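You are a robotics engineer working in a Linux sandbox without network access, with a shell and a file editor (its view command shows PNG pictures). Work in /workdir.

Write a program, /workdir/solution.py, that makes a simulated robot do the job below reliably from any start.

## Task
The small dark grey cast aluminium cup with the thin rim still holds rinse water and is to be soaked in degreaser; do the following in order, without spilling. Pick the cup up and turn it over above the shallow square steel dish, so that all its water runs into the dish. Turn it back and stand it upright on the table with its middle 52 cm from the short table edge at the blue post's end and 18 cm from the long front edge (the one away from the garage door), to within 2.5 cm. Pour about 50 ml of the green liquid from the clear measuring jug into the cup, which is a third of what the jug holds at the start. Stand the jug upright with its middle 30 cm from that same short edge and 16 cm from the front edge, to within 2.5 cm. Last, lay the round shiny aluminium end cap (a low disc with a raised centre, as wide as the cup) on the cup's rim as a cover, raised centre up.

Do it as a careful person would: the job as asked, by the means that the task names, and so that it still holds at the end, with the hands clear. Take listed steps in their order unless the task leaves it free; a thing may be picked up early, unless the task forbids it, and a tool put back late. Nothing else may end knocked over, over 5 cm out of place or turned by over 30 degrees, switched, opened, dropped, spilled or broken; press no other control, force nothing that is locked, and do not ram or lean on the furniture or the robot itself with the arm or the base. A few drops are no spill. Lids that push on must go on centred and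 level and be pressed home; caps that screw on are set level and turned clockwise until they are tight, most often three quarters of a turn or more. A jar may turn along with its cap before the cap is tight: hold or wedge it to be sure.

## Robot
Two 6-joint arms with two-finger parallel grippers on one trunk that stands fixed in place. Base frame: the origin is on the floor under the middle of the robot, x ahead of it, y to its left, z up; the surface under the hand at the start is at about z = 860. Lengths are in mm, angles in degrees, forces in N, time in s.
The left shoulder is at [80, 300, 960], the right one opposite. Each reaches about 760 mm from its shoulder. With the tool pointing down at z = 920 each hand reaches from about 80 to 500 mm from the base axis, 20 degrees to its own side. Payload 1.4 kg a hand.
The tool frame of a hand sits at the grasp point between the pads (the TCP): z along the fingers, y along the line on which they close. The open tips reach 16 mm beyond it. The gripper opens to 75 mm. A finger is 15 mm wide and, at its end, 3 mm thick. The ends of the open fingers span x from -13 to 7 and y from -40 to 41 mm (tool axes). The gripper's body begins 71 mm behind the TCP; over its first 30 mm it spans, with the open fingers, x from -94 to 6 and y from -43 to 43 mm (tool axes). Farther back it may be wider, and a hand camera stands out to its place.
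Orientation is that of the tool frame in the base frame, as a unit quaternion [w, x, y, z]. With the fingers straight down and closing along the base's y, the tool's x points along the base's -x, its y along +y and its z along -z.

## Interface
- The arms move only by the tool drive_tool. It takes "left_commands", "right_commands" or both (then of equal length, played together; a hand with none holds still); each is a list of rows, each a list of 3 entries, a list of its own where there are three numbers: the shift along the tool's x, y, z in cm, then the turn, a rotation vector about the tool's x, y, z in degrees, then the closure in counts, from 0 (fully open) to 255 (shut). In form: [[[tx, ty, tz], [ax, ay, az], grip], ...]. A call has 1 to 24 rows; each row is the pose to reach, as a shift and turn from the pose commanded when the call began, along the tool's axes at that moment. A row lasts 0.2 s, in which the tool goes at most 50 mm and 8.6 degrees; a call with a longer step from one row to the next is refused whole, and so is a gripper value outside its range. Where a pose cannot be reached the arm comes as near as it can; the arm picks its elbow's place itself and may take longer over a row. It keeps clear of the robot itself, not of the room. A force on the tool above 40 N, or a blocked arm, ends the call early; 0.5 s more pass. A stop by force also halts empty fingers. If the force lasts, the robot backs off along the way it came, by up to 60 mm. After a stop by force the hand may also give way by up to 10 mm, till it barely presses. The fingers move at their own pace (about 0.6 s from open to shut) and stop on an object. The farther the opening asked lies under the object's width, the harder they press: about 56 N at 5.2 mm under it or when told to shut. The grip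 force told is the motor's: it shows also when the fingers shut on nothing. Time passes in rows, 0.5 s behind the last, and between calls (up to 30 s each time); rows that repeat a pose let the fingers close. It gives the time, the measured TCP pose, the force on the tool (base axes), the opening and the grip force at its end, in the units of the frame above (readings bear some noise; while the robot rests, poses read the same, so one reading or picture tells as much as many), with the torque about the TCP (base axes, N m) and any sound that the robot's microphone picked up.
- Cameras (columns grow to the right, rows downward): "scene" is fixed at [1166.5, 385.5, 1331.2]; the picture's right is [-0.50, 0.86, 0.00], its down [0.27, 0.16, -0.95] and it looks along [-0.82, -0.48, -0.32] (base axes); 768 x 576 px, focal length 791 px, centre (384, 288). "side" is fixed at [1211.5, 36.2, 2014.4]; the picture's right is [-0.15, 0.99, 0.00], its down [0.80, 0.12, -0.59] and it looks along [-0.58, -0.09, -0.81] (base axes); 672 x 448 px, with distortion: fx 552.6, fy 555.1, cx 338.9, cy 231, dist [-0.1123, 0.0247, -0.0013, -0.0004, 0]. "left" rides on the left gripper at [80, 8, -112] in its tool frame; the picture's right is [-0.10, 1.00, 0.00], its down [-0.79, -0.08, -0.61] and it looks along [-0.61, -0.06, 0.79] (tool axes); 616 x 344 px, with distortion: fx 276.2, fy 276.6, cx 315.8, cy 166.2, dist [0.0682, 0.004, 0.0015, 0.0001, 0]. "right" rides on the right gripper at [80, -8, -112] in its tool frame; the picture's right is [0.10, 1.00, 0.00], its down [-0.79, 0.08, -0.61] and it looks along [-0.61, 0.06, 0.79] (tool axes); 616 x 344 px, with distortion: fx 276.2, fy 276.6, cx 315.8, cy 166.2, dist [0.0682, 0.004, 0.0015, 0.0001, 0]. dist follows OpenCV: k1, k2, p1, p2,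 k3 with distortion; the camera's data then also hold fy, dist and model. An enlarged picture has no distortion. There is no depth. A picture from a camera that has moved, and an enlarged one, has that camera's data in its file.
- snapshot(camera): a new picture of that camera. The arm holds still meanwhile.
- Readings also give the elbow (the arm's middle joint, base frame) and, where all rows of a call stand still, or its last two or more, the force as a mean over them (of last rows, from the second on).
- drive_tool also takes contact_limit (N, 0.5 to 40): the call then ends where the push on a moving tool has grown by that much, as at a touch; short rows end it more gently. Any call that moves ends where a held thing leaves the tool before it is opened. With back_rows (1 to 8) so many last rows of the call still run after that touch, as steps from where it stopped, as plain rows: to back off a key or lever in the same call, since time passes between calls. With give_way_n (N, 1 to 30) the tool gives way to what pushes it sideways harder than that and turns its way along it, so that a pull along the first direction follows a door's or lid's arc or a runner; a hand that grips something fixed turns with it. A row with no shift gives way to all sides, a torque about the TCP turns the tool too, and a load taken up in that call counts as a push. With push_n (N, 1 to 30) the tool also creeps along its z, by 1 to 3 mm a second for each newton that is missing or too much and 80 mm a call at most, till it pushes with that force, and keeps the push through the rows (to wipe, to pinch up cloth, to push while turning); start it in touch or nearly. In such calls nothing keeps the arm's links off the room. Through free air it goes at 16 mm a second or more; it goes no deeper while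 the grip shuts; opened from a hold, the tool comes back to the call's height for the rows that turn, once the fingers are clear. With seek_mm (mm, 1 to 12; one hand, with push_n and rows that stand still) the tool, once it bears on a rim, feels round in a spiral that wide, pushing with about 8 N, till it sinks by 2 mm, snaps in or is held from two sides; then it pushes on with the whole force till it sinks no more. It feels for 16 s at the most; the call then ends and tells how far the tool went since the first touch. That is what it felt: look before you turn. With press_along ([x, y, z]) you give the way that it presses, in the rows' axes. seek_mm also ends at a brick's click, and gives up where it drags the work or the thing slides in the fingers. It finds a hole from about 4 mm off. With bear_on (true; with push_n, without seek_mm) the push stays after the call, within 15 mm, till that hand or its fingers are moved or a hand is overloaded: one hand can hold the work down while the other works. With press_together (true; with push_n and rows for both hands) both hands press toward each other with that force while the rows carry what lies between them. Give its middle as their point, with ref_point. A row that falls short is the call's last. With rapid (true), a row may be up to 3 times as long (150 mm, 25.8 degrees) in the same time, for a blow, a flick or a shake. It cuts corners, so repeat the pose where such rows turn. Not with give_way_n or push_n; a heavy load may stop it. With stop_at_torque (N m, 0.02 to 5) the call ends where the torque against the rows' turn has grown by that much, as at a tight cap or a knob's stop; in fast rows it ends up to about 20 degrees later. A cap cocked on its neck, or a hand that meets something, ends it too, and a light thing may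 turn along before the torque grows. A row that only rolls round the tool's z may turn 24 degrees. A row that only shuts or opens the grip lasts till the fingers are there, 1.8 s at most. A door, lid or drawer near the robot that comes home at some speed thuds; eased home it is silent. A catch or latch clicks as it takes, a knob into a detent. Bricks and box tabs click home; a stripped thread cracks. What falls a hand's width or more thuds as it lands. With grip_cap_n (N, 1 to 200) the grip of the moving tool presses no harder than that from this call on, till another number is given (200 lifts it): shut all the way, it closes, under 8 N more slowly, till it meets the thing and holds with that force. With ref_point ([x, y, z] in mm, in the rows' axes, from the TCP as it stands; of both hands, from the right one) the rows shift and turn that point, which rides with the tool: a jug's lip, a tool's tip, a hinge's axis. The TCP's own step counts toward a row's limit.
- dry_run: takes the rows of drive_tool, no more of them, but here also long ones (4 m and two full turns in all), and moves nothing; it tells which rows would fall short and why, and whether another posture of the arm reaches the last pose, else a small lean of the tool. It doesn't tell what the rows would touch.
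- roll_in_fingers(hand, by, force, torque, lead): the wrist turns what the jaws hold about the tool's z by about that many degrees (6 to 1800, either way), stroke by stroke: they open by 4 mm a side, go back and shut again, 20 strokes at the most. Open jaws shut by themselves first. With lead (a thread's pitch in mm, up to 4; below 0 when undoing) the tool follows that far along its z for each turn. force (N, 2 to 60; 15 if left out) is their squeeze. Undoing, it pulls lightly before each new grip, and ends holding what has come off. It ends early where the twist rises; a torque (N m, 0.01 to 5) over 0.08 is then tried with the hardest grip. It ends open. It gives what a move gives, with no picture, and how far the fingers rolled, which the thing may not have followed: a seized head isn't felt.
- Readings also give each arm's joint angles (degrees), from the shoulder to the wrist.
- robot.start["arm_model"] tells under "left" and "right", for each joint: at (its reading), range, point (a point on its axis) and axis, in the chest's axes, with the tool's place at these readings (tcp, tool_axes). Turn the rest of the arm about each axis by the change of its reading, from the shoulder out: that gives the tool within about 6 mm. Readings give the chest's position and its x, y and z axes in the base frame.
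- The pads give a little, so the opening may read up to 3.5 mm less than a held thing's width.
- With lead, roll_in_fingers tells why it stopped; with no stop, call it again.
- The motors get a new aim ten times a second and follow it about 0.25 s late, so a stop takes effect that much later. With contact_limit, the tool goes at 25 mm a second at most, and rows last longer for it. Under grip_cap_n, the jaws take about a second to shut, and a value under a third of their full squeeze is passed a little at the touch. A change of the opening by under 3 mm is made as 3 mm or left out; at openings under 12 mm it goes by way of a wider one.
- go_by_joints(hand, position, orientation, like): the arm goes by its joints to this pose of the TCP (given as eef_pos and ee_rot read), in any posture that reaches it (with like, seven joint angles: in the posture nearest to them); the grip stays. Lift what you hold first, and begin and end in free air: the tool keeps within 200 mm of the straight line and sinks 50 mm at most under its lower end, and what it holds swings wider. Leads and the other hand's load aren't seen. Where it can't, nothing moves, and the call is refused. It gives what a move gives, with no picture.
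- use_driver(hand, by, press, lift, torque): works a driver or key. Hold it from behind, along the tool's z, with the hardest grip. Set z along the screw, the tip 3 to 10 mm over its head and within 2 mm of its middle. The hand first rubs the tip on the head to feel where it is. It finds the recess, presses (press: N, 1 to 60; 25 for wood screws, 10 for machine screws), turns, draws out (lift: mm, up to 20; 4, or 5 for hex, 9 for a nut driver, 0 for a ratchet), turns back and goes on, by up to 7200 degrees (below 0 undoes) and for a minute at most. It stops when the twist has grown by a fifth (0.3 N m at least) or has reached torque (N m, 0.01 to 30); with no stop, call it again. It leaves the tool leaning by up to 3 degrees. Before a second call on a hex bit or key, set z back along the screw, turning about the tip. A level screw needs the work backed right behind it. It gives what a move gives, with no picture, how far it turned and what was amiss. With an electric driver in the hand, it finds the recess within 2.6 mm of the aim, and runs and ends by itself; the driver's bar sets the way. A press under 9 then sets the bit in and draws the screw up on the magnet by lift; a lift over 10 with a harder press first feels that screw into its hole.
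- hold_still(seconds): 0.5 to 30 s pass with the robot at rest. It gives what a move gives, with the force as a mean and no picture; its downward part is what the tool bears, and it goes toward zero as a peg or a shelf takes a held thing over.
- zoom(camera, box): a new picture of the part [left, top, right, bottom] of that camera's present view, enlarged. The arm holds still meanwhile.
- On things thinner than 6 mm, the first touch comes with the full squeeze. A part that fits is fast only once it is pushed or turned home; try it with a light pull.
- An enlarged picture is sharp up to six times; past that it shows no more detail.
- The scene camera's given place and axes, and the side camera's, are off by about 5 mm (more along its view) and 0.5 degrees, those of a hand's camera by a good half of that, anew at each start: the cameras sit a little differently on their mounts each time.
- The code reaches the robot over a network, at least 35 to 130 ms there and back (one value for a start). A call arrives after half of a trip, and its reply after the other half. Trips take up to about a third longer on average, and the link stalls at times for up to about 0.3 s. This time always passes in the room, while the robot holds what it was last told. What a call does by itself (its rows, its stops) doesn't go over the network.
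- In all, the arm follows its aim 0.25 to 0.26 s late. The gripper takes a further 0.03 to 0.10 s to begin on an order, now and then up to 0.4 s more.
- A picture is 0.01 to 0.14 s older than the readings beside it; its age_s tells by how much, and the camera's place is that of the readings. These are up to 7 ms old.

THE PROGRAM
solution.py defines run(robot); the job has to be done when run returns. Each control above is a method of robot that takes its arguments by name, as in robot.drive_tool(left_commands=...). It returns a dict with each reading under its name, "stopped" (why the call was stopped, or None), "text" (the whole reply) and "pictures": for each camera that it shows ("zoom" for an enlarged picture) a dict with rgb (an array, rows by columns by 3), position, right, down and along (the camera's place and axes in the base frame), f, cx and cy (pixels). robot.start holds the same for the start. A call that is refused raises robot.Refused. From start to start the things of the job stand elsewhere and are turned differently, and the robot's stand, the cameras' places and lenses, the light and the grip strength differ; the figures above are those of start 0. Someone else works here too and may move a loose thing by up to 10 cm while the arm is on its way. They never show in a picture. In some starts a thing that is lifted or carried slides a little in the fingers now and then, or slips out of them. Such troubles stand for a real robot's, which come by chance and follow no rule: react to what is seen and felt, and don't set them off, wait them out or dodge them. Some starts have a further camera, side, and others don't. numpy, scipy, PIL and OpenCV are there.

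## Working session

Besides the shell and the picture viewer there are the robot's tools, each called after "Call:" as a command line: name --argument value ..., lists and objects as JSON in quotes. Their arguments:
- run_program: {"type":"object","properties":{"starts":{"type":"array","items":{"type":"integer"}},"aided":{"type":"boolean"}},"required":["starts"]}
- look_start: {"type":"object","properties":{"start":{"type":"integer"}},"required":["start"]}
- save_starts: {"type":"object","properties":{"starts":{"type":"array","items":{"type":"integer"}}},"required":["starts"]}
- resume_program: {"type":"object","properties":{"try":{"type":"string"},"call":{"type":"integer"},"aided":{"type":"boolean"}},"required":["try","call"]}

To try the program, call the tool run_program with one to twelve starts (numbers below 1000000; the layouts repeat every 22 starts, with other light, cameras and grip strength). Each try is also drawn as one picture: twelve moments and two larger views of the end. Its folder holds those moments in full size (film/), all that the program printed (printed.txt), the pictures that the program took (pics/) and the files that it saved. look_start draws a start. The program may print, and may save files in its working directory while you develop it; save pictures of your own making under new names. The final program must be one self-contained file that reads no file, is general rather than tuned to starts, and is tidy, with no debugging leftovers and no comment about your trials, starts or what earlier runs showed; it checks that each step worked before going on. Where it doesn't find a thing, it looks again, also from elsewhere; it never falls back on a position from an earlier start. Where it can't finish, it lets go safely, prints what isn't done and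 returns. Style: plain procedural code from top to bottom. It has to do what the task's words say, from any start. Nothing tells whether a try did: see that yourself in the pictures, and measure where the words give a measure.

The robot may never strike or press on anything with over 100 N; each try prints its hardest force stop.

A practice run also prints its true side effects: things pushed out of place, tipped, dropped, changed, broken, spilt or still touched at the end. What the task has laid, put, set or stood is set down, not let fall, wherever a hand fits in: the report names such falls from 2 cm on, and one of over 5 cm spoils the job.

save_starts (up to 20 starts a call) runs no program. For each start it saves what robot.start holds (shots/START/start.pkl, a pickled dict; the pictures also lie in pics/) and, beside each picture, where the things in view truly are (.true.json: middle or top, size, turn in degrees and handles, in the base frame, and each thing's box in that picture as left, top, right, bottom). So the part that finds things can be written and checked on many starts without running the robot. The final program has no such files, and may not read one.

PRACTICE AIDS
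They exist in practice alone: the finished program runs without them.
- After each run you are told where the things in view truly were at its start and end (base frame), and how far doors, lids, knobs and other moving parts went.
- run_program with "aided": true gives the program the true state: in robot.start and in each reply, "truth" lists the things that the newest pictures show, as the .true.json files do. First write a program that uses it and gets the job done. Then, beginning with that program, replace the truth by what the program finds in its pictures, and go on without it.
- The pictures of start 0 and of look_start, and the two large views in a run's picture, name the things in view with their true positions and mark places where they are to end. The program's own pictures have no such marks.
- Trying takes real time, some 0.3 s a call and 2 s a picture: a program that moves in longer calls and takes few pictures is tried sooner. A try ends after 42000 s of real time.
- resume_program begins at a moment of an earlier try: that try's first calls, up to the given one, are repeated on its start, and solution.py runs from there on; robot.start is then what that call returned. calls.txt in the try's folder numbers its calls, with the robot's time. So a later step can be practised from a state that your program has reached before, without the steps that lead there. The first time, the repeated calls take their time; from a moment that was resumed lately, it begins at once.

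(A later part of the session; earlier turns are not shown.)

View /tmp/a.png

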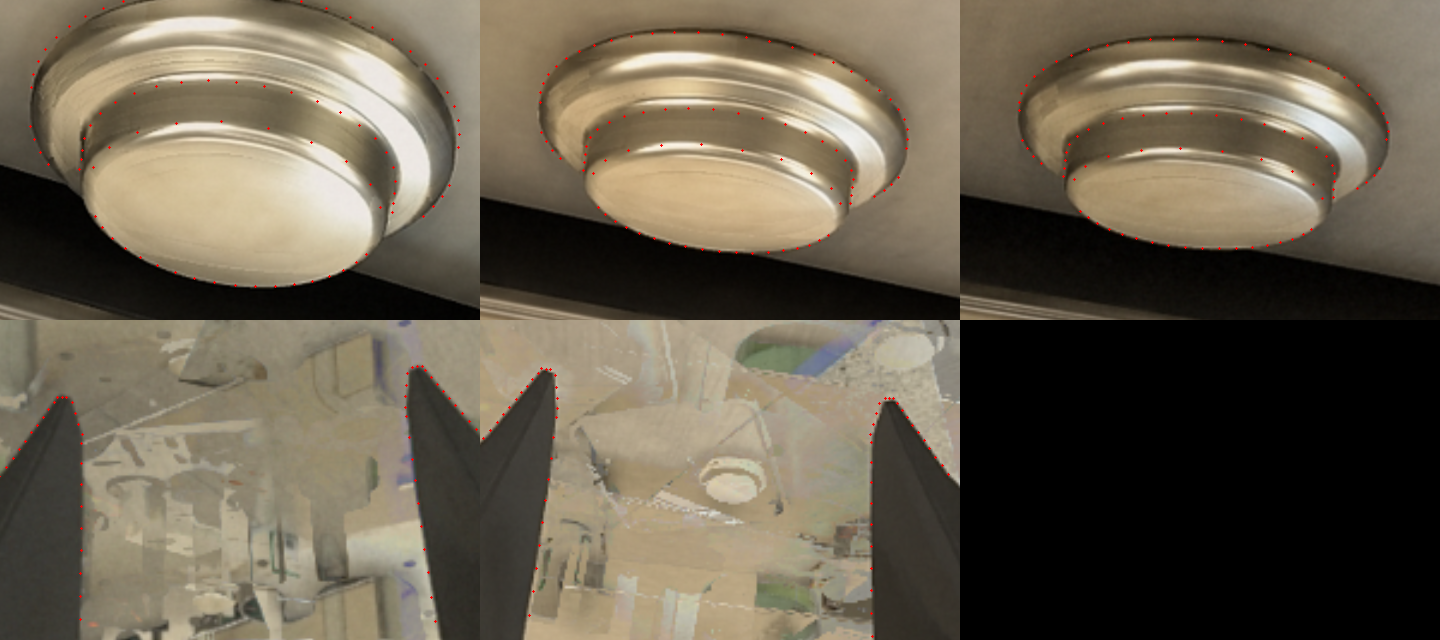

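```bash
cd /workdir && ls -la . dev runs | head -80 && cat dev/base.py
```

```text
.:
total 56
drwxr-xr-x  7 agent agent 4096 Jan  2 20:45 .
drwxr-xr-x 22 root  root  4096 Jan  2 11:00 ..
drwxr-xr-x  2 agent agent 4096 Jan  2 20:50 dev
-rw-r--r--  1 agent agent 1785 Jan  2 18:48 kin.py
-rw-r--r--  1 agent agent  458 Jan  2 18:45 mont.py
drwxr-xr-x  2 agent agent 4096 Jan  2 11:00 pics
drwxr-xr-x 15 agent agent 4096 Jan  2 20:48 runs
drwxr-xr-x 42 agent agent 4096 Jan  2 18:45 shots
-rw-r--r--  1 agent agent 5500 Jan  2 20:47 solution.py
drwxr-xr-x  3 agent agent 4096 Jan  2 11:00 start0
-rw-r--r--  1 agent agent  852 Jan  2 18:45 summ.py
-rw-r--r--  1 agent agent  303 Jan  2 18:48 t1.py

dev:
total 76
drwxr-xr-x 2 agent agent 4096 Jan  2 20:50 .
drwxr-xr-x 7 agent agent 4096 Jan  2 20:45 ..
-rw-r--r-- 1 agent agent 1979 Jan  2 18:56 aik.py
-rw-r--r-- 1 agent agent 5038 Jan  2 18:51 base.py
-rw-r--r-- 1 agent agent  540 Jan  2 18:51 e1.py
-rw-r--r-- 1 agent agent 2102 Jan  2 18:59 e2.py
-rw-r--r-- 1 agent agent  462 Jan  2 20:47 e3.py
-rw-r--r-- 1 agent agent  888 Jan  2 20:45 geo1.py
-rw-r--r-- 1 agent agent 1147 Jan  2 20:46 geo2.py
-rw-r--r-- 1 agent agent  913 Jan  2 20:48 geo3.py
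-rw-r--r-- 1 agent agent 2678 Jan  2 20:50 geo4.py
-rw-r--r-- 1 agent agent 3180 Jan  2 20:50 geo5.py
-rw-r--r-- 1 agent agent 3058 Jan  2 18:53 manh.py
-rw-r--r-- 1 agent agent 1223 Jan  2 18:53 ortho.py
-rw-r--r-- 1 agent agent 1157 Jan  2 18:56 search1.py
-rw-r--r-- 1 agent agent 1476 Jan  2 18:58 search2.py
-rw-r--r-- 1 agent agent  979 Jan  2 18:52 tile.py
-rw-r--r-- 1 agent agent 2591 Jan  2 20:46 vis0.py

runs:
total 60
drwxr-xr-x 15 agent agent 4096 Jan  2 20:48 .
drwxr-xr-x  7 agent agent 4096 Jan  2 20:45 ..
drwxr-xr-x  4 agent agent 4096 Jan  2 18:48 003_start0
drwxr-xr-x  4 agent agent 4096 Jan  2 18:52 004_start0
drwxr-xr-x  4 agent agent 4096 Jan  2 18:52 004_start1
drwxr-xr-x  4 agent agent 4096 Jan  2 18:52 004_start5
drwxr-xr-x  4 agent agent 4096 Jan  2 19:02 005_start0
drwxr-xr-x  4 agent agent 4096 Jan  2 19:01 005_start11
drwxr-xr-x  4 agent agent 4096 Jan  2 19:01 005_start16
drwxr-xr-x  4 agent agent 4096 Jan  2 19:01 005_start18
drwxr-xr-x  4 agent agent 4096 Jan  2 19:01 005_start2
drwxr-xr-x  4 agent agent 4096 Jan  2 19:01 005_start3
drwxr-xr-x  4 agent agent 4096 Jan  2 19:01 005_start6
drwxr-xr-x  4 agent agent 4096 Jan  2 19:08 005_start8
drwxr-xr-x  4 agent agent 4096 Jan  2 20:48 006_start2
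import numpy as np, cv2, pickle
from scipy.spatial.transform import Rotation, Slerp
S={}
JOINTS=[0,1,3,4,5,6]
DOWN=np.diag([-1.,1,-1])
def turn(v):
    return cv2.Rodrigues(np.radians(np.asarray(v,float)))[0]
def rotvec(R):
    return np.degrees(Rotation.from_matrix(R).as_rotvec())
def tool(az,th,roll=0): return turn([0,0,az])@turn([0,-th,0])@DOWN@turn([0,0,roll])
def arm_model(start,h):
    m=start['arm_model'][h]; c=np.array(start['chest position'])
    U,_,V=np.linalg.svd(np.array(m['tool_axes']).T)
    ax=np.array(m['axis'])[JOINTS]; ax/=np.linalg.norm(ax,axis=1)[:,None]
    return dict(at=np.array(m['at'])[JOINTS],rng=np.array(m['range'])[JOINTS],pt=np.array(m['point'])[JOINTS]+c,ax=ax,p=np.array(m['tcp'])+c,R=U@V)
def fk(h,q):
    m=S['arm'][h]
    R=np.eye(3); t=np.zeros(3); A=[];P=[]
    for i in range(6):
        A.append(R@m['ax'][i]); P.append(R@m['pt'][i]+t)
        r=turn(m['ax'][i]*(q[i]-m['at'][i]))
        t=t+R@(m['pt'][i]-r@m['pt'][i]); R=R@r
    return R@m['p']+t,R@m['R'],np.array(A),np.array(P)
def ik(h,p,R,q0=None):
    m=S['arm'][h]
    q=np.array(S['q'][h] if q0 is None else q0,float)
    for _ in range(50):
        pp,RR,A,P=fk(h,q)
        e=np.r_[p-pp,200*cv2.Rodrigues(R@RR.T)[0].ravel()]
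        if np.linalg.norm(e)<0.05: break
        J=np.vstack([np.cross(A,pp-P).T,A.T*200])
        d=np.degrees(J.T@np.linalg.solve(J@J.T+25*np.eye(6),e))
        q=np.clip(q+d*min(1,15/np.abs(d).max()),m['rng'][:,0],m['rng'][:,1])
    return q,np.linalg.norm(e)
def note(r):
    if 'time_s' in r:
        S['read']=r
        for h in ('left','right'):
            S['q'][h]=np.array(r[h+'_joint angles'])[JOINTS]
    if 'truth' in r:
        for t in r['truth']: S['truth'][t['name']]=t
    return r
def pose(h):
    r=S['read']; w,x,y,z=r[h+'_ee_rot']
    return np.array(r[h+'_eef_pos']),Rotation.from_quat([x,y,z,w]).as_matrix()
def setup(robot):
    S.update(robot=robot,q={},truth={},log=[],grip=dict(left=0,right=0),arm={h:arm_model(robot.start,h) for h in ('left','right')})
    note(robot.start)
    S['cmd']={h:pose(h) for h in ('left','right')}
def play(paths,**kw):
    n=max(len(p) for p in paths.values())
    paths={h:list(p)+[p[-1]]*(n-len(p)) for h,p in paths.items()}
    for k in range(0,n,24):
        args={}
        for h,path in paths.items():
            p0,R0=S['cmd'][h]
            args[h+'_commands']=[[(R0.T@(p-p0)/10).tolist(),rotvec(R0.T@R).tolist(),int(S['grip'][h])] for p,R in path[k:k+24]]
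            S['cmd'][h]=path[k:k+24][-1]
        r=note(S['robot'].drive_tool(**args,**kw))
        odd=[f'{a}: {b}' for a,b in r.items() if 'reach' in a or 'short' in a or 'sound' in a or 'heard' in a]
        if odd: print('  !',odd)
        if r['stopped']:
            print('  stopped',r['stopped'])
            for h in paths: S['cmd'][h]=pose(h)
            return r
    return r
def line(a,b,mm=30,deg=6):
    d=b[0]-a[0]; w=rotvec(b[1]@a[1].T)
    n=max(1,int(np.ceil(1.5*max(np.linalg.norm(d)/mm,np.linalg.norm(w)/deg))))
    s=np.arange(1,n+1)/n; s=s*s*(3-2*s)
    return [(a[0]+d*t,turn(w*t)@a[1]) for t in s]
def move(h,p,R,mm=30,deg=6,**kw):
    return play({h:line(S['cmd'][h],(np.asarray(p,float),R),mm,deg)},**kw)
def show(h,tag=''):
    p,R=pose(h); pc,Rc=S['cmd'][h]; r=S['read']
    print(tag,h,'t',r['time_s'],'pos',p,'err',(p-pc).round(1),rotvec(R@Rc.T).round(1),'q',S['q'][h],'F',r[h+'_contact_force'],'T',r[h+'_ft_torque'],'open',r[h+'_opening'],r[h+'_finger_force'])
def snap(cam,tag='',box=None):
    r=S['robot'].snapshot(camera=cam) if box is None else S['robot'].zoom(camera=cam,box=[int(b) for b in box])
    note(r); pic=r['pictures'][cam if box is None else 'zoom']
    S['log'].append(dict(tag=tag,cam=cam,box=box,pic=pic,truth=r.get('truth'),read={k:v for k,v in S['read'].items() if k not in('pictures','text','truth','arm_model')}))
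    return pic
def project(c,P):
    d=np.asarray(P,float)-c['position']
    z=d@c['along']; x=d@c['right']/z; y=d@c['down']/z
    if 'dist' in c:
        k1,k2,p1,p2,k3=c['dist']; r2=x*x+y*y; g=1+r2*(k1+r2*(k2+r2*k3))
        x,y=x*g+2*p1*x*y+p2*(r2+2*x*x),y*g+p1*(r2+2*y*y)+2*p2*x*y
    return np.stack([c['cx']+c['f']*x,c['cy']+c.get('fy',c['f'])*y],-1)
def zoom_at(cam,c,P,rad,tag=''):
    uv=project(c,P); s=rad*c['f']/((np.asarray(P)-c['position'])@c['along'])
    H,W=c['rgb'].shape[:2]
    box=[max(0,uv[0]-s),max(0,uv[1]-s),min(W,uv[0]+s),min(H,uv[1]+s)]
    if box[2]-box[0]<10 or box[3]-box[1]<10: return None
    return snap(cam,tag,box)
def dump():
    pickle.dump(dict(log=S['log'],truth=S['truth'],start={k:v for k,v in S['robot'].start.items()}),open('log.pkl','wb'))
def true(n): return np.array(S['truth'][n].get('centre',S['truth'][n].get('top')))
CUP,DISH,JUG,CAP,TAB='cast filter bowl','square weighing dish','measuring jug','round bearing end cap','table front strip'
def rise():
    paths={}
    for h in ('left','right'):
        p,R=S['cmd'][h]
        a=(np.array([p[0],p[1],980]),R); b=(np.array([p[0],p[1],1090]),tool(0,30))
        paths[h]=line((p,R),a)+line(a,b)
    play(paths)
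```

```bash
cd /workdir && cat dev/aik.py dev/manh.py dev/vis0.py dev/e2.py
```

```text
import sys; sys.path.insert(0,'/workdir/dev')
from base import *
st=pickle.load(open('/workdir/shots/0/start.pkl','rb'))
S['arm']={h:arm_model(st,h) for h in('left','right')}
def dims(h):
    m=S['arm'][h]; pt=m['pt']; z=m['R'][:,2]
    W=pt[5]+z*((pt[4]-pt[5])@z)
    f=pt[3]-pt[2]; out=np.cross(m['ax'][1],[0,0,1])
    m.update(W=m['R'].T@(W-m['p']),off=(pt[1]-pt[0])@out,L1=np.linalg.norm(pt[2]-pt[1]),L2=np.linalg.norm(f),L3=np.linalg.norm(W-pt[3]),bend=np.degrees(np.arctan2(f@out,f[2]))-m['at'][1]-m['at'][2],sgn=np.sign(m['ax'][0][2]))
for h in S['arm']: dims(h)
def solve(h,p,R):
    m=S['arm'][h]; W=p+R@m['W']; z=R[...,2]
    d=W-m['pt'][0]; a=np.arctan2(d[...,1],d[...,0])
    out=np.stack([np.cos(a),np.sin(a),0*a],-1); n=np.stack([-np.sin(a),np.cos(a),0*a],-1); up=np.array([0,0,1.])
    zn=(z*n).sum(-1); link=np.arctan2((z*out).sum(-1),z[...,2])%(2*np.pi)
    dl=out*np.sin(link)[...,None]+up*np.cos(link)[...,None]
    P5=W-m['L3']*dl; sh=np.r_[m['pt'][0][:2],m['pt'][1][2]]+m['off']*out
    r,hh=((P5-sh)*out).sum(-1),(P5-sh)[...,2]
    ce=(r*r+hh*hh-m['L1']**2-m['L2']**2)/(2*m['L1']*m['L2'])
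    e=np.arccos(np.clip(ce,-1,1)); q2=np.arctan2(r,hh)-np.arctan2(m['L2']*np.sin(e),m['L1']+m['L2']*np.cos(e))
    x0=np.cross(n,dl)
    q7=np.arctan2(-(R[...,1]*x0).sum(-1),(R[...,0]*x0).sum(-1))
    q=np.degrees(np.stack([a*m['sgn'],q2,e,link-q2-e,np.arcsin(np.clip(zn,-1,1)),q7],-1))
    q[...,2]-=m['bend']; q[...,3]+=m['bend']; q[...,3]=(q[...,3]+180)%360-180
    q[...,4]=90-m['sgn']*q[...,4]; q[...,5]*=m['sgn']
    mg=np.minimum(q-m['rng'][:,0],m['rng'][:,1]-q).min(-1)
    mg=np.minimum(mg,np.where(ce>1,-(ce-1)*100,np.degrees(e)))
    E=sh+m['L1']*(out*np.sin(q2)[...,None]+up*np.cos(q2)[...,None])
    return q,mg,E,P5,W,x0
if __name__=='__main__':
  for h in S['arm']:
    print({k:S['arm'][h][k] for k in('W','off','L1','L2','L3','bend','sgn')})
    for q in ([20,30,80,30,120,40],[-30,50,40,-20,50,-70]):
        p,R,_,_=fk(h,q); print(solve(h,p,R)[:2])
import sys; sys.path.insert(0,'/workdir/dev')
from ortho import *
def rays(c,uv):
    uv=np.asarray(uv,float).reshape(-1,2)
    x=(uv-[c['cx'],c['cy']])/[c['f'],c.get('fy',c['f'])]
    if 'dist' in c:
        x=cv2.undistortPoints(x[:,None],np.eye(3),np.asarray(c['dist'],float))[:,0]
    d=c['along']+x[:,:1]*c['right']+x[:,1:]*c['down']
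    return d/np.linalg.norm(d,axis=1)[:,None]
def turned(c,w,shift=0):
    R=turn(w); return dict(c,right=R@c['right'],down=R@c['down'],along=R@c['along'],position=c['position']+shift)
def hand_mask(c):
    H,W=c['rgb'].shape[:2]; m=np.zeros((H,W),np.uint8)
    cv2.fillPoly(m,[np.array([(240,118),(258,125),(260,250),(378,250),(378,120),(395,115),(440,175),(560,255),(555,344),(130,344),(90,268),(170,195)])],1)
    return m
def segments(c,mask=None):
    g=cv2.cvtColor(c['rgb'],cv2.COLOR_RGB2GRAY)
    s=cv2.createLineSegmentDetector(cv2.LSD_REFINE_STD,1.0 if False else 0.8).detect(g)[0].reshape(-1,4)
    L=np.hypot(s[:,0]-s[:,2],s[:,1]-s[:,3]); ok=L>15
    H,W=g.shape
    if mask is not None:
        m=(s[:,:2]+s[:,2:])/2
        ok&=mask[np.clip(m[:,1].astype(int),0,H-1),np.clip(m[:,0].astype(int),0,W-1)]==0
    return s[ok],L[ok]
def manhattan(c,mask=None,prior=3.0):
    s,L=segments(c,mask)
    a,b=rays(c,s[:,:2]),rays(c,s[:,2:]); n=np.cross(a,b); ang=np.linalg.norm(n,axis=1); n/=ang[:,None]
    mid=a+b; mid/=np.linalg.norm(mid,axis=1)[:,None]
    sig=np.hypot(np.radians(0.25),0.5/L*np.sqrt(20/L))
    g=np.arange(-7,7.1,0.7); W=np.stack(np.meshgrid(g,g,g),-1).reshape(-1,3); W=W[np.linalg.norm(W,axis=1)<9]
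    Rs=Rotation.from_rotvec(np.radians(W)).as_matrix()
    e=np.abs(np.einsum('kij,nj->kni',Rs,n)).min(2)
    sc=(np.exp(-0.5*(e/np.hypot(sig,0.008))**2)*np.sqrt(L)).sum(1)-((W/prior)**2).sum(1)*1.0
    w=W[sc.argmax()]
    for it in range(12):
        m=n@turn(w).T; k=np.abs(m).argmin(1); E=np.eye(3)[k]; r=(m*E).sum(1)
        sg=sig*np.sqrt(1-np.minimum(((mid@turn(w).T)*E).sum(1)**2,0.8))
        wt=1/sg**2/(1+(r/(sg*(2 if it<4 else 1.5)))**2)**2
        J=np.cross(m,E)
        Hs=(J*wt[:,None]).T@J+np.eye(3)/np.radians(prior)**2
        d=np.linalg.solve(Hs,-(J*wt[:,None]).T@r-np.radians(w)/np.radians(prior)**2)
        w=rotvec(turn(np.degrees(d))@turn(w))
    return w,np.degrees(np.sqrt(np.diag(np.linalg.inv(Hs)))),s,k,np.abs(r)<2*sg
if __name__=='__main__':
    ims=[];dbg=[]
    for d in sys.argv[1].split(','):
        D=pickle.load(open(d+'/log.pkl','rb'))
        for i in map(int,sys.argv[2:]):
            l=D['log'][i];c=l['pic']
            w,sd,s,k,ok=manhattan(c,hand_mask(c) if l['cam'] in('left','right') else None); print(i,w.round(1),sd.round(2),np.bincount(k[ok],minlength=3))
            im=ortho(turned(c,w),300,800,-520,620,2.2); overlay(im,D['truth'],800,620,2.2); ims.append(im)
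            im=c['rgb'].copy()
            for a,kk,o in zip(s,k,ok): cv2.line(im,tuple(a[:2].astype(int)),tuple(a[2:].astype(int)),[(255,0,0),(0,255,0),(0,0,255)][kk] if o else (255,255,0),1)
            dbg.append(im)
    tile(ims,3,'/tmp/a.png');tile(dbg[:4],2,'/tmp/b.png')
from manh import *
def edge_field(rgb,blur,eps=0.006):
    img=cv2.GaussianBlur(np.log(rgb.astype(np.float32)+30),(0,0),blur)
    gx,gy=cv2.Sobel(img,-1,1,0)/8*blur,cv2.Sobel(img,-1,0,1)/8*blur
    a,b=(gx*gx-gy*gy).mean(2),2*(gx*gy).mean(2)
    m=np.sqrt(np.hypot(a,b))+1e-9
    s=m/(m+2*eps)*m*m/(m*m+eps*eps/4)
    return np.dstack([a/m**2,b/m**2,s]).astype(np.float32)
def support(c,P,T,blur):
    key=('f',blur)
    if key not in c:
        f=edge_field(c['rgb'],blur); f[...,:2]*=f[...,2:]; c[key]=f
    uv=project(c,P); t=project(c,P+T)-uv; t/=np.linalg.norm(t,axis=-1,keepdims=True)+1e-9
    uv=(uv-0.5).astype(np.float32).reshape(-1,P.shape[-2],2)
    f=cv2.remap(c[key],uv[...,0],uv[...,1],cv2.INTER_LINEAR).reshape(P.shape)
    cs=-(f[...,0]*(t[...,0]**2-t[...,1]**2)+2*f[...,1]*t[...,0]*t[...,1])/(f[...,2]+1e-6)
    return f[...,2]*(np.maximum(cs,0)**4-0.19)/0.81
def ring(eye,r,z,a0=-180,a1=180,n=36):
    a=np.arctan2(eye[1],eye[0])+np.radians(np.linspace(a0,a1,n,endpoint=False)+(a1-a0)/n/2)
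    return np.c_[r*np.cos(a),r*np.sin(a),z+0*a,-np.sin(a),np.cos(a),0*a]
def bar(p,q,n):
    p,q=np.array(p,float),np.array(q,float)
    return np.c_[np.linspace(p,q,n),np.tile((q-p)/np.linalg.norm(q-p),(n,1))]
def flanks(eye,r0,z0,r1,z1,n=10):
    k=(r1-r0)/(z1-z0); d=np.arccos(np.clip((r0+k*(eye[2]-z0))/np.hypot(eye[0],eye[1]),-1,1)); out=[]
    for a in np.arctan2(eye[1],eye[0])+np.array([d,-d]):
        out.append(bar([r0*np.cos(a),r0*np.sin(a),z0],[r1*np.cos(a),r1*np.sin(a),z1],n))
    return np.vstack(out)
def cem(score,x0,sd,n=300,it=10,seed=0):
    rng=np.random.default_rng(seed); m=np.array(x0,float); C=np.diag(np.array(sd,float)**2); best=(-9,m)
    for k in range(it):
        X=rng.multivariate_normal(m,C,n); X[0]=best[1]; s=score(X,k/(it-1),m); o=np.argsort(-s)[:max(12,n//12)]
        best=(s[o[0]],X[o[0]]); D=X[o]-X[o[:4]].mean(0); m=X[o[:4]].mean(0); C=0.2*C+0.8*D.T@D/len(o)
    return best[1],best[0]
def draw(c,L,scale=1):
    im=cv2.resize(c['rgb'],None,fx=scale,fy=scale)
    for u,v in project(c,L[:,:3])*scale:
        if abs(u)<1e4 and abs(v)<1e4: cv2.circle(im,(int(u),int(v)),1,(255,0,0),-1)
    return im
def load(s,run='005'):
    D=pickle.load(open(f'/workdir/runs/{run}_start{s}/log.pkl','rb')); w=None
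    for l in D['log']:
        c=l['pic']
        if l['cam'] in('left','right'):
            if l['box'] is None: w,sd,*_=manhattan(c,hand_mask(c)); l['sd']=sd
            l['w']=w; l['c']=turned(c,w)
        else: l['c']=c
    return D
def foot(D,n):
    p=np.array(D['truth'][n]['centre']); p[2]=860
    if n==JUG: p[1]+=15
    return p
def polar(h,az,r,z,th):
    s=1 if h=='left' else -1
    a=-s*az
    return np.array([60+r*np.cos(np.radians(a)),300*s+r*np.sin(np.radians(a)),z]),tool(a,th)
def jpath(h,p,R,deg=5):
    q0,_=ik(h,*S['cmd'][h]); q1,e=ik(h,p,R,q0)
    if e>1: print('ik fail',h,p,e)
    a=fk(h,q0); b=fk(h,q1)
    n=int(np.ceil(1.5*max(np.abs(q1-q0).max()/deg,np.linalg.norm(a[0]-b[0])/30,np.linalg.norm(rotvec(a[1]@b[1].T))/deg)))+1
    s=np.arange(1,n+1)/n; s=s*s*(3-2*s)
    return [fk(h,q0+(q1-q0)*t)[:2] for t in s]
def az_of(h,p): return np.degrees(np.arctan2(p[1]-(300 if h=='left' else -300),p[0]-60))
def run(robot):
    setup(robot)
    try:
        rise()
        for v in [(0,320,1110,30),(0,220,1060,14),(32,260,1060,14),(32,350,1110,30)]:
            play({h:jpath(h,*polar(h,*v)) for h in ('left','right')})
            for h in ('left','right'): snap(h,'survey')
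        play({h:jpath(h,*polar(h,-25 if h=='left' else 10,260,1080,20)) for h in ('left','right')})
        for h in ('left','right'): snap(h,'survey')
        for cam in ('scene','side'):
            if cam in robot.start['pictures']:
                c=snap(cam,'fixed'); zoom_at(cam,c,true(JUG),105,'jug')
        h='right'
        for n,z,th in ((CUP,900,52),(CAP,884,45)):
            p=np.array([*true(n)[:2],z]); R=tool(az_of(h,p),th)
            play({h:jpath(h,p-R[:,2]*150+[0,0,20],R)})
            for back in (120,45):
                move(h,p-R[:,2]*back,R); c=snap(h,'near'+n[:4]); zoom_at(h,c,true(n),65,'z'+n[:4])
            move(h,p-R[:,2]*150+[0,0,20],R)
        play({h:jpath(h,*polar(h,0,260,1080,20))})
        h='left'; p=true(JUG)+[0,-80,8]; R=tool(0,62)
        play({h:jpath(h,p-R[:,2]*170+[0,0,40],R)})
        for back in (150,80):
            move(h,p-R[:,2]*back,R); c=snap(h,'nearjug'); zoom_at(h,c,true(JUG)+[0,-30,0],110,'zjug')
        move(h,p-R[:,2]*170+[0,0,40],R)
        for g in (110,190,255):
            S['grip'].update(left=g,right=g); play({k:[S['cmd'][k]]*3 for k in ('left','right')})
            if true(CUP)[0]>600:
                snap('left','grip'); snap('right','grip')
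    finally: dump()
```

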